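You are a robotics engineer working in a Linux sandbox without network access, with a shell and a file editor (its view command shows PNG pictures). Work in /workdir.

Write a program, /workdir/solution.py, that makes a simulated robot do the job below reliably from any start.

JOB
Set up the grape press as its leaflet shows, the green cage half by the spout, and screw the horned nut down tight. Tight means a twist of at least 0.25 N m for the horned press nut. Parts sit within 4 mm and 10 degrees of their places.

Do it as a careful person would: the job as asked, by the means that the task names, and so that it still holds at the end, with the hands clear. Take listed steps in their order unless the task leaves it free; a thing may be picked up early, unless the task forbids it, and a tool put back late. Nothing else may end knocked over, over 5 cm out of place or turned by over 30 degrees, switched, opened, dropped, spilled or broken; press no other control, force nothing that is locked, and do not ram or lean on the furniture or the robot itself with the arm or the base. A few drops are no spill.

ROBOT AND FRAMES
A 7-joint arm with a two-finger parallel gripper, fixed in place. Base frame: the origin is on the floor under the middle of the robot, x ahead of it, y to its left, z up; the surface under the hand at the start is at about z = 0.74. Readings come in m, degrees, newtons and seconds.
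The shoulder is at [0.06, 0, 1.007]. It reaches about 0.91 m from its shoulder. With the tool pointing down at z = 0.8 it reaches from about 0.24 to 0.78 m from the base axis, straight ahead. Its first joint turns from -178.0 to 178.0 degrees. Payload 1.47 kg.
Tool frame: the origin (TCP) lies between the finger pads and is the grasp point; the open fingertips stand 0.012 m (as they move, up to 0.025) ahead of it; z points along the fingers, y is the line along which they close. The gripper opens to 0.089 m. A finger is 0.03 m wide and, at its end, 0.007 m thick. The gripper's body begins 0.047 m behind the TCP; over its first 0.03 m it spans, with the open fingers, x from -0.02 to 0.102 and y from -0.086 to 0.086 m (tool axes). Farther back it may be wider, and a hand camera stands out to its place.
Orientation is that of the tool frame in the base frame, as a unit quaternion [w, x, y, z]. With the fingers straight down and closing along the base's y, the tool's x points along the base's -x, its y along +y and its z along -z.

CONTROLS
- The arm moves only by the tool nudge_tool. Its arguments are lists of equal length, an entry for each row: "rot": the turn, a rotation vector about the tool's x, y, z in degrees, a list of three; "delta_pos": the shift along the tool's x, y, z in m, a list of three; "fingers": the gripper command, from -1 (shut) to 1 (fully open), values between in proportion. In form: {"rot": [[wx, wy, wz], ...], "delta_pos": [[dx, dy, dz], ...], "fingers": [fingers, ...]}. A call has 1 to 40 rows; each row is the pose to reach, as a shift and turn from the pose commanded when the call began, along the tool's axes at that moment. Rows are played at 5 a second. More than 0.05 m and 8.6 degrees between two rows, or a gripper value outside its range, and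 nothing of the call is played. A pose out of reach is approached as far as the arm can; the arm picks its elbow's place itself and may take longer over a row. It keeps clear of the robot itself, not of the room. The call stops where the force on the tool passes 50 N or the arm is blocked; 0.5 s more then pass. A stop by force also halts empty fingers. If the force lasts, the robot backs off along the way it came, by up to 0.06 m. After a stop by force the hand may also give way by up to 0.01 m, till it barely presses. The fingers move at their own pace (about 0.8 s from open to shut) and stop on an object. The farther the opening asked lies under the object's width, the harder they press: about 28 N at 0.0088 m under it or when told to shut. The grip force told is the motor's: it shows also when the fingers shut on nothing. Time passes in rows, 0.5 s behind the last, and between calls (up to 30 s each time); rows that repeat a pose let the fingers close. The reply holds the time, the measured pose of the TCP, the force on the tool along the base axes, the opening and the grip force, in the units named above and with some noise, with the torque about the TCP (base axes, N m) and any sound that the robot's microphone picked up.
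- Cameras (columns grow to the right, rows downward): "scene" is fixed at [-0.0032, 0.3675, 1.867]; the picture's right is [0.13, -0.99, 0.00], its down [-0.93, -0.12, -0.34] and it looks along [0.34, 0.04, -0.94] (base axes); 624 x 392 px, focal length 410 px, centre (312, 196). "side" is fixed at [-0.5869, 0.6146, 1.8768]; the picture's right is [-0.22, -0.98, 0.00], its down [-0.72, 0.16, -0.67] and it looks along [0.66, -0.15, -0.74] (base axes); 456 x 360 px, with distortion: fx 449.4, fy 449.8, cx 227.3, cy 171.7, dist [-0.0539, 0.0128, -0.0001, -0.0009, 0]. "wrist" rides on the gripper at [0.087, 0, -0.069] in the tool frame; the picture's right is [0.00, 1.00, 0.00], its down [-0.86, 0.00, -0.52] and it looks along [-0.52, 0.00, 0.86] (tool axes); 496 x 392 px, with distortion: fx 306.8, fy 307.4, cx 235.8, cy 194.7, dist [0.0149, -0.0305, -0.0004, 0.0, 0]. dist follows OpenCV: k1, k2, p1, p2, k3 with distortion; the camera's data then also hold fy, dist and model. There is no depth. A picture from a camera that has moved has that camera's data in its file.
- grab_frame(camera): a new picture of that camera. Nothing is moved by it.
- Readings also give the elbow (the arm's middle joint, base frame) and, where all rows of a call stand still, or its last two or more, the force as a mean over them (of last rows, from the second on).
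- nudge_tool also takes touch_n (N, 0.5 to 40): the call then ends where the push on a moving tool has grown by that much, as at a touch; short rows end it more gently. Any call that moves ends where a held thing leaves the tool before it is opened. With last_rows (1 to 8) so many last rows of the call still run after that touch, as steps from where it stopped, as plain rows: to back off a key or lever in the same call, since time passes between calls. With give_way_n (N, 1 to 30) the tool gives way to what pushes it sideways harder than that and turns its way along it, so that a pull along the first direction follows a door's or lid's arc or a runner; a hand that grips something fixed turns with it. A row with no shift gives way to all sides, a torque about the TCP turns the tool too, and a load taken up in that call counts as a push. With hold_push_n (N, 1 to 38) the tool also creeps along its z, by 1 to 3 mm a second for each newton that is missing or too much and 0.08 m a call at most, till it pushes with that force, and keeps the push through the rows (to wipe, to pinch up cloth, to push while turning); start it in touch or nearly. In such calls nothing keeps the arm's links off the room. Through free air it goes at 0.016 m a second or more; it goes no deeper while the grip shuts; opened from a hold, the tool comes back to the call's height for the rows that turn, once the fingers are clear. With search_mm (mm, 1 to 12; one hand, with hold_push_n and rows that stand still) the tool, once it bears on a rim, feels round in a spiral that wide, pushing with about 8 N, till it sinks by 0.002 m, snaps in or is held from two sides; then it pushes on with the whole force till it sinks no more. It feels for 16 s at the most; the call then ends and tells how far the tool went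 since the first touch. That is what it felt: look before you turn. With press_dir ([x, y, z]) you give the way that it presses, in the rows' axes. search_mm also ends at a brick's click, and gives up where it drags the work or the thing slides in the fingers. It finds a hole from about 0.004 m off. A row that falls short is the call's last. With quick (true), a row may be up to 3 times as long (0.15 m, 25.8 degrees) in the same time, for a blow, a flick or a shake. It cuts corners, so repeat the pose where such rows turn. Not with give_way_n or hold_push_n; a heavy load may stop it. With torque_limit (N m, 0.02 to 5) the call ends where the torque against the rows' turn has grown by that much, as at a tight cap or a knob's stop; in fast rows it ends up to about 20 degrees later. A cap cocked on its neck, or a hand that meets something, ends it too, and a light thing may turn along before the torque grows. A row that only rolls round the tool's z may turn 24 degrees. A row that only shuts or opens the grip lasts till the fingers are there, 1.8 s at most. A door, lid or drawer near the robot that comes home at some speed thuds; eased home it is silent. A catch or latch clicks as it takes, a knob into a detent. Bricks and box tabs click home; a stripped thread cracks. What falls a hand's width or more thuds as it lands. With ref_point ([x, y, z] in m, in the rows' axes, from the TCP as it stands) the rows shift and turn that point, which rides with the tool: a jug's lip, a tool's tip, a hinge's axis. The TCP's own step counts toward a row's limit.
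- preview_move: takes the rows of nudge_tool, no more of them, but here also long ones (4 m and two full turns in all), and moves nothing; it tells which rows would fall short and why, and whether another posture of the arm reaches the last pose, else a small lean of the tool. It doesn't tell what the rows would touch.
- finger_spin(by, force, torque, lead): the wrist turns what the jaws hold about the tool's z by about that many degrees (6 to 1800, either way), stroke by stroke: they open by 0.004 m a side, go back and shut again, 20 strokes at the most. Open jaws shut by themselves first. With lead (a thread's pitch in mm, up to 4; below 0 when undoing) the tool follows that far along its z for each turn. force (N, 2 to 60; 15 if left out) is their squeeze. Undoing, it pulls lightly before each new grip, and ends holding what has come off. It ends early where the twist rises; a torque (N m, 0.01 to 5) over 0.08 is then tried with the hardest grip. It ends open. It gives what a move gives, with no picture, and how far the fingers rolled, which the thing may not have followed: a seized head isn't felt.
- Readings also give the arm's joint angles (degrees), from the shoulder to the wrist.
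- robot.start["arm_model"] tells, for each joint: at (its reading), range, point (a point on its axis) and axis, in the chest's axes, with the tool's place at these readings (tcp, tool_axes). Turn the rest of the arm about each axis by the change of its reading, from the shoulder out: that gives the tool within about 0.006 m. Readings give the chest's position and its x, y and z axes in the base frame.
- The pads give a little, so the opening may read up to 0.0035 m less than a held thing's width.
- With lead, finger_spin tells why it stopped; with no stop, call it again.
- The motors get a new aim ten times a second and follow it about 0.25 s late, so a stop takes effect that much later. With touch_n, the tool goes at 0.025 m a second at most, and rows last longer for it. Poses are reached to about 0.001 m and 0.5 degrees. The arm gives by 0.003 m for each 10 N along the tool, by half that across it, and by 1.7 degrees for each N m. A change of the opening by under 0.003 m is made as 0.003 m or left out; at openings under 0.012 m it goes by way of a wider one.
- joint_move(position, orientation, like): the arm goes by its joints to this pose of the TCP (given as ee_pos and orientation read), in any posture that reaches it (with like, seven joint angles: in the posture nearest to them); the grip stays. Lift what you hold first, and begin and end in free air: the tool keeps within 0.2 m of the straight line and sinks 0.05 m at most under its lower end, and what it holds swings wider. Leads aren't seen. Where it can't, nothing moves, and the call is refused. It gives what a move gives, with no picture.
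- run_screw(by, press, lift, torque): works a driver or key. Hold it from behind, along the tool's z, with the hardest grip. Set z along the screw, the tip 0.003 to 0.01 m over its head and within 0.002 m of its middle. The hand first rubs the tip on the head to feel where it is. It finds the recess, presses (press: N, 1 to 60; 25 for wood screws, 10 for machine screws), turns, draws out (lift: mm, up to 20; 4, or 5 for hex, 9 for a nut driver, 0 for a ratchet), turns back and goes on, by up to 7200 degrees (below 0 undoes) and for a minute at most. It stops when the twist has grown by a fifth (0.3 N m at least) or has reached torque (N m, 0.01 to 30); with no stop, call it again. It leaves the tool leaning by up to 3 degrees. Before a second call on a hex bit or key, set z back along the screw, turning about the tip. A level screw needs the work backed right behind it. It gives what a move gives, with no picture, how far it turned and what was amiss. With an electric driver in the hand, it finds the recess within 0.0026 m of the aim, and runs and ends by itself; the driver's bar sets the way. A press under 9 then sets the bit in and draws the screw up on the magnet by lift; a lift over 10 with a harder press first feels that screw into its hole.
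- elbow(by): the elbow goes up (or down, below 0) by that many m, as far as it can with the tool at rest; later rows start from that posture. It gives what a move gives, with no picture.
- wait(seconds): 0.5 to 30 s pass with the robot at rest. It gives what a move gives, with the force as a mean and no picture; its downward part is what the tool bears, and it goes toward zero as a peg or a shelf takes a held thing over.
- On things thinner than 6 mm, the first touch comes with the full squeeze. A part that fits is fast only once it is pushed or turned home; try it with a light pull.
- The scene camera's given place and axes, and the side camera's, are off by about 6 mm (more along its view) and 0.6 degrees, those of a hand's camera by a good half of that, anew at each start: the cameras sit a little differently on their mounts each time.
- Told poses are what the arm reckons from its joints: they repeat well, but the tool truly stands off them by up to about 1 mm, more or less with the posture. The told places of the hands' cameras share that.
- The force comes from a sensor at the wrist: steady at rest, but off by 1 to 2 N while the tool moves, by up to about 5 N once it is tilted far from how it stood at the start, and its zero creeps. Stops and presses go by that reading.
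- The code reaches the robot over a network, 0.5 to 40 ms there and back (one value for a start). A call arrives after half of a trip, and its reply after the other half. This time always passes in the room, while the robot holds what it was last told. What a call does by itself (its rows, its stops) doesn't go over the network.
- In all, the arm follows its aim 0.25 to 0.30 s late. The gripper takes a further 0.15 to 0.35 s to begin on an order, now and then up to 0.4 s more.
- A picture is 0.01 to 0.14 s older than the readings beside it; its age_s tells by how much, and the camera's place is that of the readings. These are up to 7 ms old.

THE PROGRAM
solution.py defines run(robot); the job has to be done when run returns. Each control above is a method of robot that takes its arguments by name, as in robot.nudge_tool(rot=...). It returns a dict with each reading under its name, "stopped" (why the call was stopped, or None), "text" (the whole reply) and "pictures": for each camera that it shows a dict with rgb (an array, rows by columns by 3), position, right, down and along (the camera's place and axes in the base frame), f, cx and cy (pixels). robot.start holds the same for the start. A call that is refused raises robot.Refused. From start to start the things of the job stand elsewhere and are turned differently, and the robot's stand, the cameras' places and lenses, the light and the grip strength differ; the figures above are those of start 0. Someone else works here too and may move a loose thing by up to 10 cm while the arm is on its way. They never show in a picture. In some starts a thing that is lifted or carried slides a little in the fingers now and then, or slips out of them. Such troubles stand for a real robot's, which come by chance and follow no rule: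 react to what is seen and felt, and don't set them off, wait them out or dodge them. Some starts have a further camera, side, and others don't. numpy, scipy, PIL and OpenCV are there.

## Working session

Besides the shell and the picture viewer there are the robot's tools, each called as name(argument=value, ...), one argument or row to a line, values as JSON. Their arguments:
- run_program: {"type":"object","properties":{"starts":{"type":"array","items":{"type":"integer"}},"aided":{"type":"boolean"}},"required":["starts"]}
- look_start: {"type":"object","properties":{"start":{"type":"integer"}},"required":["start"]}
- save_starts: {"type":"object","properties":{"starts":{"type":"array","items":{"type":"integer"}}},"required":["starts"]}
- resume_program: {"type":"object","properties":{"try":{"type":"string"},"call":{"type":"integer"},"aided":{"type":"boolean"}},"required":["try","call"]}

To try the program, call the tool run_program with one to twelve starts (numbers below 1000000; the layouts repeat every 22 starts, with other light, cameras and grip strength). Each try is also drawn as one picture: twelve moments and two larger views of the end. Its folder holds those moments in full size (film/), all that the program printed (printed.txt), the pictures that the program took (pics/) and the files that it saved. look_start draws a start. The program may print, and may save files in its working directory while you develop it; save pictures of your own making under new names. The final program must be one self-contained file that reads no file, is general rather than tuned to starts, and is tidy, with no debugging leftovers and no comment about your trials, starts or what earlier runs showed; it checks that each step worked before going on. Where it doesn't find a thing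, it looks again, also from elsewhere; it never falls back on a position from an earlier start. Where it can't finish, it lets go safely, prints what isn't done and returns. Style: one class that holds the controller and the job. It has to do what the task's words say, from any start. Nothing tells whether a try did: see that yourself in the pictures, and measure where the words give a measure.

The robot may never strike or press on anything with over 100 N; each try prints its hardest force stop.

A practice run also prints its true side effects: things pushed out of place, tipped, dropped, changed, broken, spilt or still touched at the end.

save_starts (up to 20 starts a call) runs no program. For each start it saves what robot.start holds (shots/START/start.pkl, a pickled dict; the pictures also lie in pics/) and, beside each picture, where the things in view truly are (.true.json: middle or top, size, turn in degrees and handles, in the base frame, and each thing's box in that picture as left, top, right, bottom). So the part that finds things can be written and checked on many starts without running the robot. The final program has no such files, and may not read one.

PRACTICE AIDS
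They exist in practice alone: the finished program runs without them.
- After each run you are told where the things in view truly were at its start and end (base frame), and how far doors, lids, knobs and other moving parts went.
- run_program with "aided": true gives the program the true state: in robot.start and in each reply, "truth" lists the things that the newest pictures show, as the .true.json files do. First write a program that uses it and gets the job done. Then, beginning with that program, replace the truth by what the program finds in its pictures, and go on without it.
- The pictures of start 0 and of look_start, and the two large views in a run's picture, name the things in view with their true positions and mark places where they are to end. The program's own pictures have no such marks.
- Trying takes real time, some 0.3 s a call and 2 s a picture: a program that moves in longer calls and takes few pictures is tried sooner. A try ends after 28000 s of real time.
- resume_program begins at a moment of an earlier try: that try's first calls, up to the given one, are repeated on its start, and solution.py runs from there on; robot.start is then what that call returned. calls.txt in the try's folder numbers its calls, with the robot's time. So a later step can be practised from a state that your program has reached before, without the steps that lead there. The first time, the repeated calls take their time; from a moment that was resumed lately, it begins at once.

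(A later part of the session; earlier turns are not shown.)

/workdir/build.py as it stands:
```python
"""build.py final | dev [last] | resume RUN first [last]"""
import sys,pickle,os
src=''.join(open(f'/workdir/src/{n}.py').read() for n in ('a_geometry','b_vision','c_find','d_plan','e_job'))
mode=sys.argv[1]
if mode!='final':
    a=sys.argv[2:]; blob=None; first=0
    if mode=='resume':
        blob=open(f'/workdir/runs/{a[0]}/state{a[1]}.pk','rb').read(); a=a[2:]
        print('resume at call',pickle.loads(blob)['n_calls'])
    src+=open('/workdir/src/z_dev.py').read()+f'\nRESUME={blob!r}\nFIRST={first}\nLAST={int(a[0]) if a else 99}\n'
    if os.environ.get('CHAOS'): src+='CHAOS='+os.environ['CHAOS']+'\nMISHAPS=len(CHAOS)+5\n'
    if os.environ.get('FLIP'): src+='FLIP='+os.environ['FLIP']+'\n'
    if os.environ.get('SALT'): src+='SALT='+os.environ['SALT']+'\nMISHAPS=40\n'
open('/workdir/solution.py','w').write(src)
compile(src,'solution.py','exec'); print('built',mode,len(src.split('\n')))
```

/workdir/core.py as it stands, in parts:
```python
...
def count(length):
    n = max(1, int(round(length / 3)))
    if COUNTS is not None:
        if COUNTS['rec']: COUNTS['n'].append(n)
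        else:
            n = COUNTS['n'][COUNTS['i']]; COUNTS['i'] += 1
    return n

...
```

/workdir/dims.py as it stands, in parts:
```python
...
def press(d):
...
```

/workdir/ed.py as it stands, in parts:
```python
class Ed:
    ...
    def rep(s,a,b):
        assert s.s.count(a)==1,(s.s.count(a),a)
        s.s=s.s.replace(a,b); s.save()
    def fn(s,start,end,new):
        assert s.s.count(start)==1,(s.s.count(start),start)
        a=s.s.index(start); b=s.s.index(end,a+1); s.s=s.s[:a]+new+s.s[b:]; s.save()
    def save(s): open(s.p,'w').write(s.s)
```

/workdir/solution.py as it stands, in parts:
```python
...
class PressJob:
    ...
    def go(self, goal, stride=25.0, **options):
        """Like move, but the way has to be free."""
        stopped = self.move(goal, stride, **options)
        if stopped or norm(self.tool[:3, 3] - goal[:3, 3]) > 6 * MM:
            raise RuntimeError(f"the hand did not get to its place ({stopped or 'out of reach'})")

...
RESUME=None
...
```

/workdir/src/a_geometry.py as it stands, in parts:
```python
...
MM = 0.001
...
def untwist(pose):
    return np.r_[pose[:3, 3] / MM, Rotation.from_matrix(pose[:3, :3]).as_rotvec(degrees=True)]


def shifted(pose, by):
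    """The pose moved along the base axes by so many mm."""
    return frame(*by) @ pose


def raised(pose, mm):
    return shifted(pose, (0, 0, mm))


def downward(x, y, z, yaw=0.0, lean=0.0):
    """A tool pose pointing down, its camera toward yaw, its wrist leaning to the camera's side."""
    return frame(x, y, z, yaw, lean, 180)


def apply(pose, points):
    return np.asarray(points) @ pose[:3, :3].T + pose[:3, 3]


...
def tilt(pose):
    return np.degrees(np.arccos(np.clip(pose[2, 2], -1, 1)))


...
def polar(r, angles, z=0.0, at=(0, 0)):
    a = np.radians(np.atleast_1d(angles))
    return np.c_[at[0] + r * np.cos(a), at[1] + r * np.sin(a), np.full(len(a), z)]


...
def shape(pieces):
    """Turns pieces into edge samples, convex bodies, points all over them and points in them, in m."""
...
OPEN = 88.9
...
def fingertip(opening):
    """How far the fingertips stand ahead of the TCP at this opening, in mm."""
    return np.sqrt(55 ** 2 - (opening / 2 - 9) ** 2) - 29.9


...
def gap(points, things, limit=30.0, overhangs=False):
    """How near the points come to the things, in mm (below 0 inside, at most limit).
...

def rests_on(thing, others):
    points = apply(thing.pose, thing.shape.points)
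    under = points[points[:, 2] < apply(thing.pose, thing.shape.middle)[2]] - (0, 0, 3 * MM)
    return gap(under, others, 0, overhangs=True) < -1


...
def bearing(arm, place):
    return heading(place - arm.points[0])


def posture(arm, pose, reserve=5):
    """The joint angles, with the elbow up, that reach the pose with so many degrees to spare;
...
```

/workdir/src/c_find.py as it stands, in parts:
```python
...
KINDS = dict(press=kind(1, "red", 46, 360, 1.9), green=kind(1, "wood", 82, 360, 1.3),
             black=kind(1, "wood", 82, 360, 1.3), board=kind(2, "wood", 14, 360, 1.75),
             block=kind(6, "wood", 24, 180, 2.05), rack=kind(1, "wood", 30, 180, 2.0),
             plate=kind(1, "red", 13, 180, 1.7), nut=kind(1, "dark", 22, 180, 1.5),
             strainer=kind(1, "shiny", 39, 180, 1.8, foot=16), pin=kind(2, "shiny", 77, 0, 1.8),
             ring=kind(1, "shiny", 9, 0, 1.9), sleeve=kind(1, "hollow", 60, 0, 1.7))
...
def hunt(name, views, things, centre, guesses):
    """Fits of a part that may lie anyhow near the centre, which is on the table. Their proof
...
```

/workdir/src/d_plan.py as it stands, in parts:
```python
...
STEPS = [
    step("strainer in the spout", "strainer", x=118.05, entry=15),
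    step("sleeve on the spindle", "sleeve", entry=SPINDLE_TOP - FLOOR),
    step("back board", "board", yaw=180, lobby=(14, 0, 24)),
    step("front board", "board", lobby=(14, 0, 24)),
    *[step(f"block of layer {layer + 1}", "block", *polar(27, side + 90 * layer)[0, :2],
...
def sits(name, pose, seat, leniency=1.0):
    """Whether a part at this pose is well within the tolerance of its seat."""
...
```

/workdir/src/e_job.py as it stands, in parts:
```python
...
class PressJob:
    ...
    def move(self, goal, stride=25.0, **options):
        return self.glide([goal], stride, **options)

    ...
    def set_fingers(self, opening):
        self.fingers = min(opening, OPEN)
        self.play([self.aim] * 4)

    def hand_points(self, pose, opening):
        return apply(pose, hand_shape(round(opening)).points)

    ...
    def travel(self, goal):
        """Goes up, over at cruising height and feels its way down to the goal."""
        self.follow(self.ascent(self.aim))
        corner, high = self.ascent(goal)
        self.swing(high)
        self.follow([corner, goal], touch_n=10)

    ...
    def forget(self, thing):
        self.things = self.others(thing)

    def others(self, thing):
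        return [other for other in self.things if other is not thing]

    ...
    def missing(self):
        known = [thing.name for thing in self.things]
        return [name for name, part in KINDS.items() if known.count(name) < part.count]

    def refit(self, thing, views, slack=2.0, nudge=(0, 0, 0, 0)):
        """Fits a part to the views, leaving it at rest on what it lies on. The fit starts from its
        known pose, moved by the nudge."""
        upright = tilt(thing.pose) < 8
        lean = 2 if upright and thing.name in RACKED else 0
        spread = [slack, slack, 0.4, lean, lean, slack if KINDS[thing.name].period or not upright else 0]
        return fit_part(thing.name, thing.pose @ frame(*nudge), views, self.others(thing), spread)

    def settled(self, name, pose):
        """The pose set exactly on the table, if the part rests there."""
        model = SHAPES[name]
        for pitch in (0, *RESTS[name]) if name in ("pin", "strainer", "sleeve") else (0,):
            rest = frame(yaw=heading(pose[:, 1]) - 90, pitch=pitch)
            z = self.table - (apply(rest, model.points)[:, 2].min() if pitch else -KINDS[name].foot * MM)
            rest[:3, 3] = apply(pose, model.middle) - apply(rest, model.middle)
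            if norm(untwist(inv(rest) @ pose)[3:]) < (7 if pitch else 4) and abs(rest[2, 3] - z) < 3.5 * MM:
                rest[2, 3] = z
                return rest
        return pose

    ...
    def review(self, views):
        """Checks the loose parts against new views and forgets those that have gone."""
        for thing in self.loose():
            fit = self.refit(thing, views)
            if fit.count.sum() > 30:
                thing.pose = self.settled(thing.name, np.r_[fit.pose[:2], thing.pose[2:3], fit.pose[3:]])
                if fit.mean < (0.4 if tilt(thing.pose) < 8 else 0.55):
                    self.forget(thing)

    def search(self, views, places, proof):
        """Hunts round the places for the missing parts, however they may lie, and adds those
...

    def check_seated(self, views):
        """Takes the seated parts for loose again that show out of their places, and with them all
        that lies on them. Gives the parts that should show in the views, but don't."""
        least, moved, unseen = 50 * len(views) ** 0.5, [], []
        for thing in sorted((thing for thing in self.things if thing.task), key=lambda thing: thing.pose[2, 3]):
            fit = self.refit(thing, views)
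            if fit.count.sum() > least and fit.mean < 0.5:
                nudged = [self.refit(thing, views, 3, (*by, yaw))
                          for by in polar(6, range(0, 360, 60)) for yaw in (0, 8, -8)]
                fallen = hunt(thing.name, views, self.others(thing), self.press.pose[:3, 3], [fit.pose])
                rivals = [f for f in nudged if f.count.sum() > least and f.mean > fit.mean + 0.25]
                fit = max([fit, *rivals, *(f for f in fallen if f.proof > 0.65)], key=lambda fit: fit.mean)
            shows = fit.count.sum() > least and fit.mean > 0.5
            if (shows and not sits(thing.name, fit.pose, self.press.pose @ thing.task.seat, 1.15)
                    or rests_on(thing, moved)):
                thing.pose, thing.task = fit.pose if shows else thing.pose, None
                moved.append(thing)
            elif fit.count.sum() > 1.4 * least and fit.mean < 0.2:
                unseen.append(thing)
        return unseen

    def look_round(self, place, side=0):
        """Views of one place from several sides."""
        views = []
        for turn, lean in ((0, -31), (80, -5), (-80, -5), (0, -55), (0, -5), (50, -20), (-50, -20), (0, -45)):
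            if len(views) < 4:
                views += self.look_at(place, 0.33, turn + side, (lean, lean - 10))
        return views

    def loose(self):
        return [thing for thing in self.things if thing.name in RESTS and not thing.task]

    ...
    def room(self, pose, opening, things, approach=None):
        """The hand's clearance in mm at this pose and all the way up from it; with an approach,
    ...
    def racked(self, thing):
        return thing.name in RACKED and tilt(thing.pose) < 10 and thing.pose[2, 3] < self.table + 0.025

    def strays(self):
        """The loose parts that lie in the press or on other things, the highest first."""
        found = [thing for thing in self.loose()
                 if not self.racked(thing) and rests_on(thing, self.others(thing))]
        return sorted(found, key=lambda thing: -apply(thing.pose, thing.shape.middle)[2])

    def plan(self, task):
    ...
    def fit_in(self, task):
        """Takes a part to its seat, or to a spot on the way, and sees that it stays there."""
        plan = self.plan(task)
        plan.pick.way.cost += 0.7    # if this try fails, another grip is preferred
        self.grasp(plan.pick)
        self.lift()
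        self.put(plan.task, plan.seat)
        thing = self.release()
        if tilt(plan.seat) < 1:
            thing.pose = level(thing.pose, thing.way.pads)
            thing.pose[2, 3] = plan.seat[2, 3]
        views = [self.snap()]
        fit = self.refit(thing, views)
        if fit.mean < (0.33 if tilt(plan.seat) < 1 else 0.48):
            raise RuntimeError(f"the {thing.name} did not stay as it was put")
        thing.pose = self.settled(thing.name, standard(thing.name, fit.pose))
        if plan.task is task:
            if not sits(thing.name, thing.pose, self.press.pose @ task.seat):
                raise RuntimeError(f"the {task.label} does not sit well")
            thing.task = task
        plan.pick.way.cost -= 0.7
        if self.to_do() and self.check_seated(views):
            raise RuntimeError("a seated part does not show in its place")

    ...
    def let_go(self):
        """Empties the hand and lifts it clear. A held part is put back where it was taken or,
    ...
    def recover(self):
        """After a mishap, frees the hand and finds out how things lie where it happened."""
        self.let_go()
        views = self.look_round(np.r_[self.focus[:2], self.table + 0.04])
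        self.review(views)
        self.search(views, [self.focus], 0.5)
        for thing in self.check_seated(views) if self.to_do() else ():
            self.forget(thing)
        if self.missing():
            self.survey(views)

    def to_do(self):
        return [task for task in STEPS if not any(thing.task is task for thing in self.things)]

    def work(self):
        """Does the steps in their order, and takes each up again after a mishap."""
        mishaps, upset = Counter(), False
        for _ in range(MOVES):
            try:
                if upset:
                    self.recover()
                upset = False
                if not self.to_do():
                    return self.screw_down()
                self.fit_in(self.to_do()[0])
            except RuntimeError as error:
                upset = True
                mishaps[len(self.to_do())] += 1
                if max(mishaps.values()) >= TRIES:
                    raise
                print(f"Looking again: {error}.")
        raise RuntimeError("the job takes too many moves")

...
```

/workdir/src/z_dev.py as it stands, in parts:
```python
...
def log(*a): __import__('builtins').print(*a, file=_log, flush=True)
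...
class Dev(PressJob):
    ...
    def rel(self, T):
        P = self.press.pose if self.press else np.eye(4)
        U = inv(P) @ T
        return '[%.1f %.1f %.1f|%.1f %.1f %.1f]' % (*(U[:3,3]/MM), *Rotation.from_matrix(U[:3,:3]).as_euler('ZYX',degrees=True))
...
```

View /workdir/v/m.jpg

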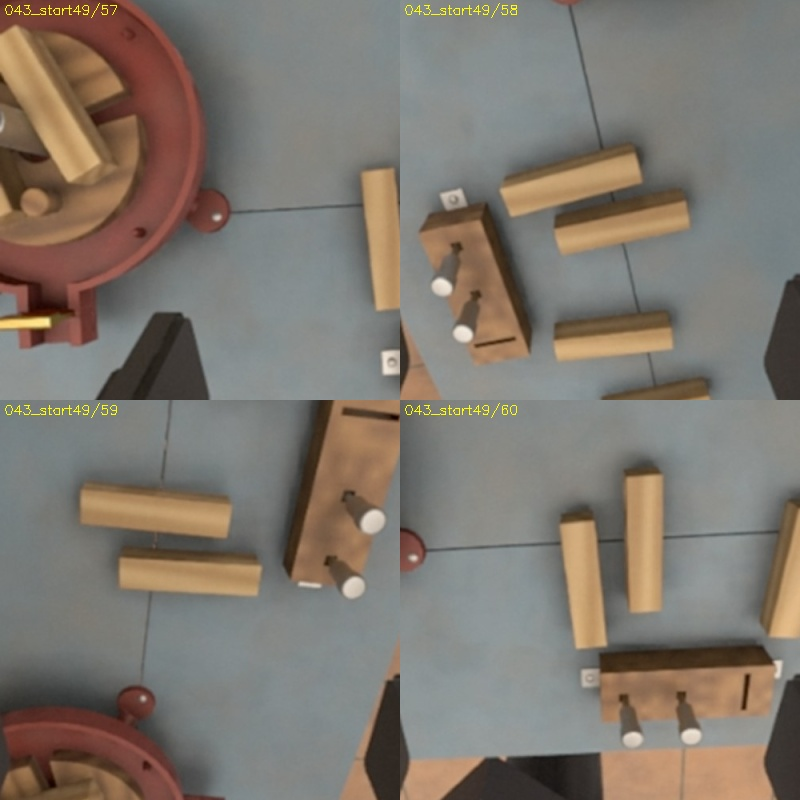

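```bash
cd /workdir && cat ed.py && mkdir -p src_bak7 && cp src/*.py src_bak7/ && cat > e9.py <<'E'
from ed import Ed
e=Ed('e_job')
e.rep('''    def settled(self, name, pose):''','''    def relocate(self, thing, views):
        """Like refit, but a part that fits poorly is also sought a little aside and turned."""
        fit = self.refit(thing, views)
        if fit.mean > 0.65 or fit.count.sum() < 30:
            return fit
        yaws = range(-30, 31, 10) if KINDS[thing.name].period and tilt(thing.pose) < 8 else [0]
        nudges = product([(0, 0, 0), *polar(7, range(0, 360, 60))], yaws)
        rivals = [self.refit(thing, views, 3, (*by, yaw)) for by, yaw in nudges]
        rival = max(rivals, key=lambda f: f.mean * min(1, f.count.sum() / (0.7 * fit.count.sum() + 20)))
        return rival if rival.mean > fit.mean + 0.12 else fit

    def settled(self, name, pose):''')
e.rep('''        for thing in self.loose():
            fit = self.refit(thing, views)
''','''        for thing in highest_first(self.loose()):
            fit = self.relocate(thing, views)
''')
s=open('/workdir/src/e_job.py').read()
a=s.index('    def check_seated('); b=s.index('    def look_round(')
e.rep(s[a:b],'''    def misplaced(self, views):
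        """Yields the seated parts that don't show in their places, each with its pose as seen,
        or with None if it doesn't show at all."""
        least = 50 * len(views) ** 0.5
        for thing in highest_first(thing for thing in self.things if thing.task):
            fit = self.relocate(thing, views)
            if fit.count.sum() > least and fit.mean < 0.4:
                fallen = hunt(thing.name, views, self.others(thing), self.press.pose[:3, 3], [fit.pose])
                fit = next((other for other in fallen if other.proof > 0.65), fit)
            seat = self.press.pose @ thing.task.seat
            if fit.count.sum() > least and fit.mean > 0.4 and not sits(thing.name, fit.pose, seat, 1.15):
                yield thing, fit.pose
            elif fit.count.sum() > 1.4 * least and fit.mean < 0.2:
                yield thing, None

    def check_seated(self, views):
        """Takes misplaced parts for loose again, and with them the later ones that lie on them."""
        for thing, pose in self.misplaced(views):
            undone, thing.task = [thing], None
            for other in highest_first(other for other in self.things if other.task)[::-1]:
                if other.name != "sleeve" and rests_on(other, undone):
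                    undone.append(other)
                    other.task = None
            if pose is None:
                self.forget(thing)
            else:
                thing.pose = pose

''')
e.rep('''        found = [thing for thing in self.loose()
                 if not self.racked(thing) and rests_on(thing, self.others(thing))]
        return sorted(found, key=lambda thing: -apply(thing.pose, thing.shape.middle)[2])
''','''        return highest_first(thing for thing in self.loose()
                             if not self.racked(thing) and rests_on(thing, self.others(thing)))
''')
e.rep('''        if self.to_do() and self.check_seated(views):''','''        if self.to_do() and any(self.misplaced(views)):''')
e.rep('''        """After a mishap, frees the hand and finds out how things lie where it happened."""
        self.let_go()
        views = self.look_round(np.r_[self.focus[:2], self.table + 0.04])
        self.review(views)
        self.search(views, [self.focus], 0.5)
        for thing in self.check_seated(views) if self.to_do() else ():
            self.forget(thing)
        if self.missing():''','''        """Frees the hand and finds out how things lie where it was at work, and in the press."""
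        self.let_go()
        views = self.look_round(np.r_[self.focus[:2], self.table + 0.04])
        if norm((self.focus - self.press.pose[:3, 3])[:2]) > 0.08:
            views += self.look_round(self.press.pose[:3, 3] + (0, 0, 0.06))
        self.review(views)
        self.search(views, [self.focus], 0.5)
        if self.to_do():
            self.check_seated(views)
        if self.missing():''')
e.rep('''                self.fit_in(self.to_do()[0])
''','''                self.fit_in(self.to_do()[0])
                upset = bool(self.strays())
''')
e.save() if hasattr(e,'save') else None
g=Ed('a_geometry')
g.rep('''def rests_on(thing, others):''','''def highest_first(things):
    return sorted(things, key=lambda thing: -apply(thing.pose, thing.shape.middle)[2])


def rests_on(thing, others):''')
g.save() if hasattr(g,'save') else None
E
python3 e9.py; diff src_bak7/e_job.py src/e_job.py | wc -l; cat t24.py
```

```text
class Ed:
    def __init__(s,n): s.p=f'/workdir/src/{n}.py'; s.s=open(s.p).read()
    def rep(s,a,b):
        assert s.s.count(a)==1,(s.s.count(a),a)
        s.s=s.s.replace(a,b); s.save()
    def fn(s,start,end,new):
        assert s.s.count(start)==1,(s.s.count(start),start)
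        a=s.s.index(start); b=s.s.index(end,a+1); s.s=s.s[:a]+new+s.s[b:]; s.save()
    def save(s): open(s.p,'w').write(s.s)
93
exec(open('/workdir/t4.py').read())
import re,glob
rows=[]
def nudged(j,thing,views):
    starts=[thing.pose@frame(x,y,0,yaw) for x,y in [(0,0),*polar(6,range(0,360,60))[:,:2]] for yaw in ((0,8,-8) if KINDS[thing.name].period else (0,))]
    return [fit_part(thing.name,p,views,j.others(thing),[3,3,.4,0,0,3*bool(KINDS[thing.name].period)]) for p in starts]
for d in sorted(glob.glob('/workdir/runs/042_*'))[int(sys.argv[1])::2]:
    run=os.path.basename(d); L=open(d+'/log.txt').read().split('\n'); rel=False
    j=job(run,'0'); leaf=[t for t in j.things if t.name=='leaflet']
    for l in L:
        if l.startswith('=== step'): k=l.split()[2]; rel=False
        if l.startswith('> release') and k!='r': rel=True
        if rel and l.startswith('  pic'):
            n=int(l.split()[1]); rel=False
            s=pickle.load(open(f'{d}/p{n:03d}.pkl','rb')); V=pics(run,n,n)
            j.things=[Bag(name=a,pose=p,shape=SHAPES[a],task=None) for a,p in s['things'] if a!='leaflet']
            for t in j.things[:-1]:
                if t.name in RESTS and norm((t.pose-j.press.pose)[:2,3])<.125 and t.pose[2,3]>j.table+.03:
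                    f=PressJob.refit(j,t,V); share=f.count.sum()/len(t.shape.edges)
                    row=dict(run=run,k=k,n=n,name=t.name,pose=j.rel(t.pose),mean=f.mean,count=f.count.sum(),share=share,sits=sits(t.name,f.pose,t.pose))
                    if f.count.sum()>20 and (f.mean<.5 or not row['sits']):
                        t0=time.time(); F=nudged(j,t,V); g=max(F,key=lambda g:g.mean*min(1,g.count.sum()/f.count.sum()))
                        row.update(alt=g.mean,altn=g.count.sum(),altpose=j.rel(g.pose),altsits=sits(t.name,g.pose,t.pose),dt=time.time()-t0)
                    rows.append(row)
pickle.dump(rows,open(f'/tmp/rows{sys.argv[1]}.pk','wb'))
```

```bash
cd /workdir && cat > e10.py <<'E'
from ed import Ed
e=Ed('e_job')
e.fn('    def misplaced(','    def look_round(','''    def whereabouts(self, thing, views):
        """The pose of a seated part as seen, if that is out of its place; None if it should show
        in the views but doesn't; else its known pose."""
        least, fit = 50 * len(views) ** 0.5, self.relocate(thing, views)
        if fit.count.sum() > least and fit.mean < 0.4:
            fallen = hunt(thing.name, views, self.others(thing), self.press.pose[:3, 3], [fit.pose])
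            fit = next((other for other in fallen if other.proof > 0.65), fit)
        in_place = sits(thing.name, fit.pose, self.press.pose @ thing.task.seat, 1.15)
        if fit.count.sum() > least and fit.mean > 0.4 and not in_place:
            return fit.pose
        return None if fit.count.sum() > 1.4 * least and fit.mean < 0.2 else thing.pose

    def check_seated(self, views):
        """Takes misplaced parts for loose again, and with them the later ones that lie on them."""
        seated = self.seated()
        for thing in seated[::-1]:
            pose = self.whereabouts(thing, views)
            if pose is None:
                thing.task = None
                self.forget(thing)
            elif pose is not thing.pose:
                thing.task, thing.pose = None, pose
        for k, thing in enumerate(seated):
            if rests_on(thing, [other for other in seated[:k] if not other.task]):
                thing.task = None

''')
e.rep('''        if self.to_do() and any(self.misplaced(views)):''','''        if self.to_do() and any(self.whereabouts(part, views) is not part.pose for part in self.seated()):''')
e.rep('''    def loose(self):''','''    def seated(self):
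        return [thing for task in STEPS for thing in self.things if thing.task is task]

    def loose(self):''')
d=Ed('z_dev')
d.fn("    check_seated=lambda","    recover=lambda","""    check_seated=lambda s, a, r: s.strays() and log('# check', 'strays', *[t.name + s.rel(t.pose) for t in s.strays()]),
    whereabouts=lambda s, a, r: r is not a[0].pose and log('# where', len(a[1]), a[0].name, s.rel(a[0].pose), '->', r is not None and s.rel(r)),
    relocate=lambda s, a, r: (len(a[1]) > 1 and r.mean < 0.65 and r.count.sum() > 30 or norm(untwist(inv(a[0].pose) @ r.pose)) > 5) and log(f'  relocate {len(a[1])} {a[0].name} {s.rel(a[0].pose)} -> {s.rel(r.pose)} {r.mean:.2f} n{r.count.sum()}'),
""")
d.rep("'tighten', 'check_seated')","'tighten', 'check_seated', 'whereabouts', 'relocate')")
d.rep("""TRIES = 60; MOVES = 200
""","""TRIES = 60; MOVES = 200
KNOCK = None; KNOCKS = {}
_fit_in = Dev.fit_in
def fit_in(self, task):
    k = next(k for k, t in enumerate(STEPS) if t is task)
    if k in KNOCKS:
        rng = np.random.default_rng(KNOCKS.pop(k)); COUNT.clear()
        top = [t for t in self.seated() if t.name in ('block', 'board')][-2:]
        self.set_fingers(14)
        for _ in range(300):
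            t = top[rng.integers(2)]; d = polar(1, rng.uniform(0, 360))[0]
            p = apply(t.pose, np.array([rng.uniform(-45, 45), 0, 15] if t.name == 'block' else [42, 0, 26]) * MM)
            pose = downward(0, 0, 0, bearing(self.arm, p) + rng.uniform(-90, 90), 0)
            pose[:3, 3] = p + (0, 0, fingertip(14) * MM) - d * 0.05
            if self.room(pose, 14, self.things) < 2: continue
            n = next((n for n in range(1, 50) if gap(self.hand_points(shifted(pose, d * n), 14), [t], 1, overhangs=True) <= 0), None)
            if n is None: continue
            end = shifted(pose, d * (n + rng.uniform(5, 11)))
            if gap(self.hand_points(end, 14), self.others(t), 2, overhangs=True) > 1 and posture(self.arm, raised(pose, 100)) is not None: break
        else:
            log('# no knock'); return _fit_in(self, task)
        self.travel(raised(pose, 100)); self.go(pose, 8, touch_n=6); self.move(end, 2, touch_n=4); self.move(pose, 4); self.go(raised(pose, 100))
        self.set_fingers(OPEN); log('# KNOCK', t.name, self.rel(t.pose), (apply(inv(self.press.pose), end[:3, 3]) - apply(inv(self.press.pose), shifted(pose, d * n)[:3, 3]))[:2] / MM)
        if rng.random() < 0.5:
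            self.focus = p; raise RuntimeError('dropped a knock')
    return _fit_in(self, task)
Dev.fit_in = fit_in
""")
d.rep("""    try:
        if RESUME:""","""    if KNOCK is not None:
        rng = np.random.default_rng(KNOCK + int(robot.start['pictures']['wrist']['rgb'].sum()))
        KNOCKS[int(rng.choice([4, 5, 6, 6, 7, 8, 8, 9, 10, 10]))] = int(rng.integers(1000))
    try:
        if RESUME:""")
E
python3 e10.py; sed -i "s/^    if os.environ.get('FLIP')/    if os.environ.get('KNOCK'): src+='KNOCK='+os.environ['KNOCK']+'\\\\n'\n&/" build.py; grep -n KNOCK build.py; python3 build.py resume 042_start49 6 10
```

```text
12:    if os.environ.get('KNOCK'): src+='KNOCK='+os.environ['KNOCK']+'\n'
resume at call 256
built resume 2150
```

```bash
cd /workdir && python3 - <<'E'
from ed import Ed
e=Ed('e_job')
e.rep("raised(expected, -20)    # it may hang low","raised(expected, -45)    # it may dangle")
E
python3 build.py resume 042_start49 6 10
```

```text
resume at call 256
built resume 2150
```

resume_program(
  try="042_start49",
  call=256,
)

```text
start 49: the program ran to its end; ended at 903 s after 204 calls; force stops 0; side effects: none; picture: runs/044_start49/film.png
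truly, at the start (base frame, m): black-banded cage half middle [0.19, 0.761, 0.781], turned -26.0 degrees; green-banded cage half middle [0.05, 0.703, 0.781], turned -43.0 degrees; half-moon board middle [0.47, 0.476, 0.756], turned -46.0 degrees; half-moon board middle [0.623, 0.273, 0.756], turned -37.0 degrees; press block middle [0.317, 0.313, 0.752], turned 63.0 degrees; press block middle [0.409, 0.308, 0.752], turned 45.0 degrees; press block middle [0.455, 0.29, 0.752], turned 46.0 degrees; press block middle [0.472, 0.235, 0.752], turned 36.0 degrees; press block middle [0.513, 0.193, 0.752], turned 40.0 degrees; press block middle [0.594, 0.144, 0.752], turned 47.0 degrees; spindle sleeve middle [0.279, 0.395, 0.77], turned -11.0 degrees; red pressure plate middle [0.003, 0.542, 0.75], turned -47.0 degrees; brass thrust ring middle [0.18, 0.508, 0.744], turned -57.0 degrees; cage pin middle [0.358, 0.215, 0.779], turned -45.0 degrees; cage pin middle [0.388, 0.185, 0.779], turned -45.0 degrees; brass spout strainer middle [0.424, 0.148, 0.775], turned 45.0 degrees
truly, at the end (base frame, m): black-banded cage half middle [0.19, 0.761, 0.781], turned -26.0 degrees; green-banded cage half middle [0.05, 0.703, 0.781], turned -43.0 degrees; half-moon board middle [0.329, 0.541, 0.793], turned -45.0 degrees; half-moon board middle [0.28, 0.492, 0.793], turned 135.0 degrees; press block middle [0.326, 0.497, 0.802], turned 41.0 degrees; press block middle [0.323, 0.537, 0.826], turned 135.0 degrees; press block middle [0.284, 0.498, 0.826], turned 135.0 degrees; press block middle [0.285, 0.537, 0.802], turned 49.0 degrees; press block middle [0.286, 0.536, 0.85], turned 45.0 degrees; press block middle [0.323, 0.497, 0.85], turned 45.0 degrees; spindle sleeve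 middle [0.304, 0.516, 0.806], turned 93.0 degrees; red pressure plate middle [0.003, 0.542, 0.75], turned -47.0 degrees; brass thrust ring middle [0.18, 0.508, 0.744], turned -57.0 degrees; cage pin middle [0.358, 0.215, 0.779], turned -45.0 degrees; cage pin middle [0.388, 0.185, 0.779], turned -45.0 degrees; brass spout strainer middle [0.22, 0.432, 0.796], turned 135.0 degrees
```

```bash
cd /workdir; python3 sm.py 044; grep "relocate\|^#\|hunt" runs/044_start49/log.txt | cut -c1-200 | head -70
```

```text
044_start49 last step 9 
  s9 @350 p69 grasp: fingers closed to 0 mm on block now block[154 478 0|-177] todo 8; @389 p79 carry: block slipped out of fingers now block[50 382 0|-65] todo 8;
  relocate 8 green [11.4 -313.0 0.0|2.1 0.0 0.0] -> [10.1 -313.3 -0.0|1.6 0.0 0.0] 0.63 n778
  (relocate took 4.0s cpu)
  relocate 8 black [-126.7 -265.4 0.0|18.7 0.0 0.0] -> [-126.9 -265.7 -0.0|18.8 0.0 0.0] 0.55 n1087
  (relocate took 4.5s cpu)
  relocate 8 block [57.8 467.9 -0.2|-177.8 0.0 0.0] -> [55.2 468.4 -0.2|-177.6 0.0 0.0] 0.11 n554
  (relocate took 3.7s cpu)
  hunt block 1.28 (0.85; next 0.50) at [154.5 478.3 -0.3|-177.9 -0.3 0.4] pics 77 centre [ 58. 469.]
  relocate 8 block [-1.1 -28.7 50.1|-176.0 0.0 0.0] -> [-1.5 -29.0 50.1|-176.3 0.0 0.0] 0.42 n179
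  (relocate took 3.7s cpu)
  relocate 8 block [-1.2 28.5 50.1|176.1 0.0 0.0] -> [-1.1 28.7 50.1|175.9 0.0 0.0] 0.58 n260
  (relocate took 3.7s cpu)
  relocate 8 board [-0.6 0.2 35.9|-179.9 0.0 0.0] -> [-0.7 0.4 35.9|-179.9 0.0 0.0] 0.57 n517
  (relocate took 4.2s cpu)
# now block[154.6 478.4 0.0|-177.9 0.0 0.0] todo 8
  relocate 8 green [10.1 -313.3 0.0|1.6 0.0 0.0] -> [10.2 -313.1 0.1|1.6 0.0 0.0] 0.64 n784
  (relocate took 4.3s cpu)
  relocate 8 black [-126.9 -265.7 0.0|18.8 0.0 0.0] -> [-126.9 -265.5 -0.1|18.8 0.0 0.0] 0.56 n1097
  (relocate took 4.7s cpu)
  hunt block 1.17 (0.77; next 0.16) at [50.7 382.8 -0.1|-65.8 -0.2 -1.0] pics 87 centre [ 31. 343.]
  relocate 8 block [-1.1 -28.7 50.1|-176.0 0.0 0.0] -> [-1.4 -29.1 50.0|-176.0 0.0 0.0] 0.41 n181
  (relocate took 3.9s cpu)
  relocate 8 block [-1.2 28.5 50.1|176.1 0.0 0.0] -> [-1.2 28.8 50.1|176.0 0.0 0.0] 0.56 n301
  (relocate took 4.3s cpu)
  relocate 8 board [-0.6 0.2 35.9|-179.9 0.0 0.0] -> [-0.7 0.5 36.0|-179.8 0.0 0.0] 0.57 n609
  (relocate took 4.8s cpu)
# now block[50.9 382.9 0.0|-65.8 0.0 0.0] todo 8
```

```bash
cd /workdir && KNOCK=1 python3 build.py dev 11
```

```text
built dev 2151
```

run_program(
  starts=[52,53,55,56,57,58,59,60],
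)

```text
start 52: the program ran to its end; ended at 1192 s after 587 calls; force stops 0; side effects: none; picture: runs/045_start52/film.png
truly, at the start (base frame, m): black-banded cage half middle [0.298, 0.627, 0.781], turned -53.0 degrees; green-banded cage half middle [0.171, 0.565, 0.781], turned -51.0 degrees; half-moon board middle [0.519, 0.371, 0.756], turned -41.0 degrees; half-moon board middle [0.745, 0.225, 0.756], turned -79.0 degrees; press block middle [0.449, 0.29, 0.752], turned 39.0 degrees; press block middle [0.482, 0.238, 0.752], turned 48.0 degrees; press block middle [0.525, 0.217, 0.752], turned 46.0 degrees; press block middle [0.563, 0.185, 0.752], turned 40.0 degrees; press block middle [0.601, 0.132, 0.752], turned 40.0 degrees; press block middle [0.639, 0.043, 0.752], turned 26.0 degrees; spindle sleeve middle [0.357, 0.295, 0.77], turned -25.0 degrees; red pressure plate middle [0.101, 0.478, 0.75], turned -47.0 degrees; brass thrust ring middle [0.247, 0.429, 0.744], turned -80.0 degrees; cage pin middle [0.428, 0.144, 0.779], turned -45.0 degrees; cage pin middle [0.459, 0.114, 0.779], turned -45.0 degrees; brass spout strainer middle [0.495, 0.078, 0.775], turned 45.0 degrees
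truly, at the end (base frame, m): black-banded cage half middle [0.401, 0.472, 0.817], turned 135.0 degrees; green-banded cage half middle [0.171, 0.565, 0.781], turned -51.0 degrees; half-moon board middle [0.4, 0.471, 0.793], turned -44.0 degrees; half-moon board middle [0.352, 0.42, 0.793], turned 138.0 degrees; press block middle [0.396, 0.426, 0.802], turned 41.0 degrees; press block middle [0.355, 0.466, 0.802], turned 49.0 degrees; press block middle [0.392, 0.466, 0.826], turned -45.0 degrees; press block middle [0.354, 0.426, 0.826], turned 135.0 degrees; press block middle [0.356, 0.465, 0.85], turned -135.0 degrees; press block middle [0.393, 0.427, 0.85], turned 45.0 degrees; spindle sleeve middle [0.374, 0.445, 0.806], turned -97.0 degrees; red pressure plate middle [0.101, 0.478, 0.75], turned -47.0 degrees; brass thrust ring middle [0.247, 0.429, 0.744], turned -80.0 degrees; cage pin middle [0.428, 0.144, 0.779], turned -45.0 degrees; cage pin middle [0.459, 0.114, 0.779], turned -45.0 degrees; brass spout strainer middle [0.291, 0.362, 0.795], turned 135.0 degrees

start 53: the program ran to its end; ended at 948 s after 451 calls; force stops 0; side effects: none; picture: runs/045_start53/film.png
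truly, at the start (base frame, m): black-banded cage half middle [0.3, 0.71, 0.781], turned -46.0 degrees; green-banded cage half middle [0.121, 0.6, 0.781], turned -43.0 degrees; half-moon board middle [0.544, 0.44, 0.756], turned -41.0 degrees; half-moon board middle [0.694, 0.209, 0.756], turned -44.0 degrees; press block middle [0.444, 0.286, 0.752], turned 56.0 degrees; press block middle [0.481, 0.244, 0.752], turned 43.0 degrees; press block middle [0.533, 0.228, 0.752], turned 51.0 degrees; press block middle [0.622, 0.307, 0.752], turned 45.0 degrees; press block middle [0.581, 0.156, 0.752], turned 43.0 degrees; press block middle [0.592, 0.076, 0.752], turned 26.0 degrees; spindle sleeve middle [0.252, 0.287, 0.77], turned -82.0 degrees; red pressure plate middle [0.099, 0.481, 0.75], turned -36.0 degrees; brass thrust ring middle [0.228, 0.439, 0.744], turned -8.0 degrees; cage pin middle [0.428, 0.144, 0.779], turned -45.0 degrees; cage pin middle [0.459, 0.114, 0.779], turned -45.0 degrees; brass spout strainer middle [0.495, 0.078, 0.775], turned 45.0 degrees
truly, at the end (base frame, m): black-banded cage half middle [0.4, 0.473, 0.817], turned 135.0 degrees; green-banded cage half middle [0.121, 0.6, 0.781], turned -43.0 degrees; half-moon board middle [0.399, 0.471, 0.793], turned -45.0 degrees; half-moon board middle [0.351, 0.42, 0.793], turned 135.0 degrees; press block middle [0.396, 0.426, 0.802], turned 41.0 degrees; press block middle [0.356, 0.464, 0.802], turned 47.0 degrees; press block middle [0.393, 0.466, 0.826], turned 135.0 degrees; press block middle [0.356, 0.465, 0.85], turned -135.0 degrees; press block middle [0.356, 0.425, 0.826], turned -45.0 degrees; press block middle [0.395, 0.427, 0.85], turned 45.0 degrees; spindle sleeve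 middle [0.375, 0.446, 0.806], turned -82.0 degrees; red pressure plate middle [0.099, 0.481, 0.75], turned -36.0 degrees; brass thrust ring middle [0.228, 0.439, 0.744], turned -8.0 degrees; cage pin middle [0.428, 0.144, 0.779], turned -45.0 degrees; cage pin middle [0.459, 0.114, 0.779], turned -45.0 degrees; brass spout strainer middle [0.291, 0.361, 0.795], turned -45.0 degrees

start 55: the program ran to its end; ended at 964 s after 485 calls; force stops 0; side effects: none; picture: runs/045_start55/film.png
truly, at the start (base frame, m): black-banded cage half middle [0.276, 0.688, 0.781], turned -60.0 degrees; green-banded cage half middle [0.152, 0.613, 0.781], turned -40.0 degrees; half-moon board middle [0.575, 0.383, 0.756], turned -75.0 degrees; half-moon board middle [0.71, 0.239, 0.756], turned -48.0 degrees; press block middle [0.441, 0.313, 0.752], turned 64.0 degrees; press block middle [0.497, 0.267, 0.752], turned 45.0 degrees; press block middle [0.516, 0.214, 0.752], turned 52.0 degrees; press block middle [0.555, 0.18, 0.752], turned 38.0 degrees; press block middle [0.626, 0.161, 0.752], turned 35.0 degrees; press block middle [0.589, 0.012, 0.752], turned 33.0 degrees; spindle sleeve middle [0.378, 0.229, 0.77], turned -41.0 degrees; red pressure plate middle [0.076, 0.45, 0.75], turned -51.0 degrees; brass thrust ring middle [0.222, 0.364, 0.744], turned -32.0 degrees; cage pin middle [0.428, 0.144, 0.779], turned -45.0 degrees; cage pin middle [0.459, 0.114, 0.779], turned -45.0 degrees; brass spout strainer middle [0.495, 0.078, 0.775], turned 45.0 degrees
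truly, at the end (base frame, m): black-banded cage half middle [0.401, 0.472, 0.817], turned 135.0 degrees; green-banded cage half middle [0.152, 0.613, 0.781], turned -40.0 degrees; half-moon board middle [0.4, 0.471, 0.793], turned -45.0 degrees; half-moon board middle [0.35, 0.421, 0.793], turned 135.0 degrees; press block middle [0.396, 0.426, 0.802], turned -139.0 degrees; press block middle [0.355, 0.467, 0.802], turned 49.0 degrees; press block middle [0.393, 0.465, 0.826], turned 135.0 degrees; press block middle [0.356, 0.427, 0.826], turned 135.0 degrees; press block middle [0.357, 0.465, 0.85], turned -135.0 degrees; press block middle [0.394, 0.428, 0.85], turned 45.0 degrees; spindle sleeve middle [0.374, 0.445, 0.806], turned 63.0 degrees; red pressure plate middle [0.076, 0.45, 0.75], turned -51.0 degrees; brass thrust ring middle [0.222, 0.364, 0.744], turned -32.0 degrees; cage pin middle [0.428, 0.144, 0.779], turned -45.0 degrees; cage pin middle [0.459, 0.114, 0.779], turned -45.0 degrees; brass spout strainer middle [0.292, 0.362, 0.796], turned -45.0 degrees

start 56: the program ran to its end; ended at 870 s after 410 calls; force stops 0; side effects: none; picture: runs/045_start56/film.png
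truly, at the start (base frame, m): black-banded cage half middle [0.272, 0.655, 0.781], turned -45.0 degrees; green-banded cage half middle [0.144, 0.602, 0.781], turned -48.0 degrees; half-moon board middle [0.606, 0.399, 0.756], turned -64.0 degrees; half-moon board middle [0.779, 0.317, 0.756], turned -65.0 degrees; press block middle [0.449, 0.312, 0.752], turned 51.0 degrees; press block middle [0.455, 0.25, 0.752], turned 45.0 degrees; press block middle [0.535, 0.26, 0.752], turned 44.0 degrees; press block middle [0.562, 0.179, 0.752], turned 39.0 degrees; press block middle [0.621, 0.144, 0.752], turned 43.0 degrees; press block middle [0.743, 0.157, 0.752], turned 49.0 degrees; spindle sleeve middle [0.325, 0.183, 0.77], turned -45.0 degrees; red pressure plate middle [0.233, 0.436, 0.75], turned -58.0 degrees; brass thrust ring middle [0.174, 0.341, 0.744], turned -65.0 degrees; cage pin middle [0.428, 0.144, 0.779], turned -45.0 degrees; cage pin middle [0.459, 0.114, 0.779], turned -45.0 degrees; brass spout strainer middle [0.495, 0.078, 0.775], turned 45.0 degrees
truly, at the end (base frame, m): black-banded cage half middle [0.272, 0.655, 0.781], turned -45.0 degrees; green-banded cage half middle [0.144, 0.602, 0.781], turned -48.0 degrees; half-moon board middle [0.4, 0.47, 0.793], turned -44.0 degrees; half-moon board middle [0.35, 0.421, 0.793], turned 136.0 degrees; press block middle [0.355, 0.467, 0.802], turned -131.0 degrees; press block middle [0.397, 0.431, 0.802], turned -141.0 degrees; press block middle [0.481, 0.256, 0.752], turned -135.0 degrees; press block middle [0.562, 0.179, 0.752], turned 39.0 degrees; press block middle [0.621, 0.144, 0.752], turned 43.0 degrees; press block middle [0.743, 0.157, 0.752], turned 49.0 degrees; spindle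 sleeve middle [0.376, 0.446, 0.806], turned 30.0 degrees; red pressure plate middle [0.233, 0.436, 0.75], turned -58.0 degrees; brass thrust ring middle [0.174, 0.341, 0.744], turned -65.0 degrees; cage pin middle [0.428, 0.144, 0.779], turned -45.0 degrees; cage pin middle [0.459, 0.114, 0.779], turned -45.0 degrees; brass spout strainer middle [0.291, 0.362, 0.795], turned -45.0 degrees
gave up 4: no way was found to take the block

start 57: the program ran to its end; ended at 953 s after 485 calls; force stops 0; side effects: none; picture: runs/045_start57/film.png
truly, at the start (base frame, m): black-banded cage half middle [0.298, 0.647, 0.781], turned -55.0 degrees; green-banded cage half middle [0.155, 0.571, 0.781], turned -38.0 degrees; half-moon board middle [0.538, 0.436, 0.756], turned -68.0 degrees; half-moon board middle [0.688, 0.304, 0.756], turned -69.0 degrees; press block middle [0.272, 0.301, 0.752], turned 73.0 degrees; press block middle [0.437, 0.276, 0.752], turned 59.0 degrees; press block middle [0.531, 0.254, 0.752], turned 41.0 degrees; press block middle [0.581, 0.221, 0.752], turned 41.0 degrees; press block middle [0.617, 0.162, 0.752], turned 25.0 degrees; press block middle [0.731, 0.147, 0.752], turned 31.0 degrees; spindle sleeve middle [0.308, 0.2, 0.77], turned -25.0 degrees; red pressure plate middle [0.08, 0.468, 0.75], turned -16.0 degrees; brass thrust ring middle [0.221, 0.412, 0.744], turned -12.0 degrees; cage pin middle [0.428, 0.144, 0.779], turned -45.0 degrees; cage pin middle [0.459, 0.114, 0.779], turned -45.0 degrees; brass spout strainer middle [0.495, 0.078, 0.775], turned 45.0 degrees
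truly, at the end (base frame, m): black-banded cage half middle [0.401, 0.472, 0.817], turned 135.0 degrees; green-banded cage half middle [0.155, 0.571, 0.781], turned -38.0 degrees; half-moon board middle [0.4, 0.47, 0.793], turned -45.0 degrees; half-moon board middle [0.35, 0.421, 0.793], turned 135.0 degrees; press block middle [0.355, 0.466, 0.802], turned 49.0 degrees; press block middle [0.396, 0.425, 0.802], turned 41.0 degrees; press block middle [0.394, 0.465, 0.826], turned 135.0 degrees; press block middle [0.355, 0.428, 0.826], turned 135.0 degrees; press block middle [0.357, 0.466, 0.85], turned 45.0 degrees; press block middle [0.394, 0.426, 0.85], turned -135.0 degrees; spindle sleeve middle [0.375, 0.446, 0.806], turned -10.0 degrees; red pressure plate middle [0.08, 0.468, 0.75], turned -16.0 degrees; brass thrust ring middle [0.221, 0.412, 0.744], turned -12.0 degrees; cage pin middle [0.428, 0.144, 0.779], turned -45.0 degrees; cage pin middle [0.459, 0.114, 0.779], turned -45.0 degrees; brass spout strainer middle [0.292, 0.361, 0.795], turned 135.0 degrees

start 58: the program ran to its end; ended at 1004 s after 489 calls; force stops 0; side effects: none; picture: runs/045_start58/film.png
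truly, at the start (base frame, m): black-banded cage half middle [0.324, 0.65, 0.781], turned -26.0 degrees; green-banded cage half middle [0.144, 0.569, 0.781], turned -44.0 degrees; half-moon board middle [0.536, 0.42, 0.756], turned -31.0 degrees; half-moon board middle [0.728, 0.208, 0.756], turned -39.0 degrees; press block middle [0.42, 0.298, 0.752], turned 55.0 degrees; press block middle [0.49, 0.259, 0.752], turned 36.0 degrees; press block middle [0.522, 0.204, 0.752], turned 52.0 degrees; press block middle [0.555, 0.165, 0.752], turned 52.0 degrees; press block middle [0.617, 0.292, 0.752], turned 36.0 degrees; press block middle [0.631, 0.1, 0.752], turned 32.0 degrees; spindle sleeve middle [0.316, 0.205, 0.77], turned -13.0 degrees; red pressure plate middle [0.091, 0.451, 0.75], turned -44.0 degrees; brass thrust ring middle [0.223, 0.421, 0.744], turned -15.0 degrees; cage pin middle [0.428, 0.144, 0.779], turned -45.0 degrees; cage pin middle [0.459, 0.114, 0.779], turned -45.0 degrees; brass spout strainer middle [0.495, 0.078, 0.775], turned 45.0 degrees
truly, at the end (base frame, m): black-banded cage half middle [0.401, 0.472, 0.817], turned 135.0 degrees; green-banded cage half middle [0.144, 0.569, 0.781], turned -44.0 degrees; half-moon board middle [0.399, 0.47, 0.793], turned -45.0 degrees; half-moon board middle [0.35, 0.421, 0.793], turned 134.0 degrees; press block middle [0.395, 0.424, 0.802], turned -139.0 degrees; press block middle [0.393, 0.465, 0.826], turned 135.0 degrees; press block middle [0.354, 0.467, 0.802], turned 49.0 degrees; press block middle [0.356, 0.466, 0.85], turned 45.0 degrees; press block middle [0.354, 0.427, 0.826], turned -45.0 degrees; press block middle [0.395, 0.427, 0.85], turned 45.0 degrees; spindle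 sleeve middle [0.375, 0.446, 0.806], turned 76.0 degrees; red pressure plate middle [0.091, 0.451, 0.75], turned -44.0 degrees; brass thrust ring middle [0.223, 0.421, 0.744], turned -15.0 degrees; cage pin middle [0.428, 0.144, 0.779], turned -45.0 degrees; cage pin middle [0.459, 0.114, 0.779], turned -45.0 degrees; brass spout strainer middle [0.292, 0.363, 0.795], turned -45.0 degrees

start 59: the program ran to its end; ended at 1078 s after 512 calls; force stops 0; side effects: none; picture: runs/045_start59/film.png
truly, at the start (base frame, m): black-banded cage half middle [0.283, 0.683, 0.781], turned -56.0 degrees; green-banded cage half middle [0.178, 0.568, 0.781], turned -38.0 degrees; half-moon board middle [0.567, 0.419, 0.756], turned -46.0 degrees; half-moon board middle [0.745, 0.288, 0.756], turned -77.0 degrees; press block middle [0.465, 0.364, 0.752], turned 64.0 degrees; press block middle [0.502, 0.305, 0.752], turned 43.0 degrees; press block middle [0.493, 0.218, 0.752], turned 52.0 degrees; press block middle [0.544, 0.168, 0.752], turned 48.0 degrees; press block middle [0.626, 0.159, 0.752], turned 32.0 degrees; press block middle [0.707, 0.119, 0.752], turned 82.0 degrees; spindle sleeve middle [0.353, 0.256, 0.77], turned -11.0 degrees; red pressure plate middle [0.069, 0.48, 0.75], turned -45.0 degrees; brass thrust ring middle [0.184, 0.396, 0.744], turned -21.0 degrees; cage pin middle [0.428, 0.144, 0.779], turned -45.0 degrees; cage pin middle [0.459, 0.114, 0.779], turned -45.0 degrees; brass spout strainer middle [0.495, 0.078, 0.775], turned 45.0 degrees
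truly, at the end (base frame, m): black-banded cage half middle [0.401, 0.472, 0.817], turned 135.0 degrees; green-banded cage half middle [0.178, 0.568, 0.781], turned -38.0 degrees; half-moon board middle [0.4, 0.47, 0.793], turned -45.0 degrees; half-moon board middle [0.352, 0.42, 0.793], turned 136.0 degrees; press block middle [0.395, 0.427, 0.85], turned -135.0 degrees; press block middle [0.396, 0.425, 0.802], turned -138.0 degrees; press block middle [0.358, 0.462, 0.802], turned -130.0 degrees; press block middle [0.393, 0.465, 0.826], turned 135.0 degrees; press block middle [0.355, 0.428, 0.826], turned -45.0 degrees; press block middle [0.356, 0.464, 0.85], turned 45.0 degrees; spindle sleeve middle [0.376, 0.445, 0.806], turned 62.0 degrees; red pressure plate middle [0.069, 0.48, 0.75], turned -45.0 degrees; brass thrust ring middle [0.184, 0.396, 0.744], turned -21.0 degrees; cage pin middle [0.428, 0.144, 0.779], turned -45.0 degrees; cage pin middle [0.459, 0.114, 0.779], turned -45.0 degrees; brass spout strainer middle [0.291, 0.363, 0.796], turned -45.0 degrees

start 60: the program ran to its end; ended at 1132 s after 584 calls; force stops 0; side effects: none; picture: runs/045_start60/film.png
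truly, at the start (base frame, m): black-banded cage half middle [0.22, 0.699, 0.781], turned -43.0 degrees; green-banded cage half middle [0.162, 0.581, 0.781], turned -40.0 degrees; half-moon board middle [0.555, 0.369, 0.756], turned -53.0 degrees; half-moon board middle [0.734, 0.228, 0.756], turned -54.0 degrees; press block middle [0.329, 0.312, 0.752], turned 35.0 degrees; press block middle [0.483, 0.269, 0.752], turned 44.0 degrees; press block middle [0.516, 0.231, 0.752], turned 52.0 degrees; press block middle [0.637, 0.304, 0.752], turned 40.0 degrees; press block middle [0.623, 0.183, 0.752], turned 32.0 degrees; press block middle [0.566, 0.02, 0.752], turned 20.0 degrees; spindle sleeve middle [0.362, 0.233, 0.77], turned -15.0 degrees; red pressure plate middle [0.081, 0.481, 0.75], turned -54.0 degrees; brass thrust ring middle [0.172, 0.387, 0.744], turned -71.0 degrees; cage pin middle [0.428, 0.144, 0.779], turned -45.0 degrees; cage pin middle [0.459, 0.114, 0.779], turned -45.0 degrees; brass spout strainer middle [0.495, 0.078, 0.775], turned 45.0 degrees
truly, at the end (base frame, m): black-banded cage half middle [0.4, 0.473, 0.817], turned 137.0 degrees; green-banded cage half middle [0.162, 0.581, 0.781], turned -40.0 degrees; half-moon board middle [0.4, 0.47, 0.793], turned -45.0 degrees; half-moon board middle [0.35, 0.421, 0.793], turned 135.0 degrees; press block middle [0.395, 0.425, 0.802], turned -139.0 degrees; press block middle [0.355, 0.466, 0.802], turned -131.0 degrees; press block middle [0.394, 0.465, 0.826], turned 135.0 degrees; press block middle [0.356, 0.426, 0.826], turned -45.0 degrees; press block middle [0.357, 0.466, 0.85], turned -135.0 degrees; press block middle [0.395, 0.427, 0.85], turned 45.0 degrees; spindle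 sleeve middle [0.375, 0.446, 0.806], turned 84.0 degrees; red pressure plate middle [0.081, 0.481, 0.75], turned -54.0 degrees; brass thrust ring middle [0.172, 0.387, 0.744], turned -71.0 degrees; cage pin middle [0.428, 0.144, 0.779], turned -45.0 degrees; cage pin middle [0.459, 0.114, 0.779], turned -45.0 degrees; brass spout strainer middle [0.292, 0.363, 0.796], turned 135.0 degrees
```

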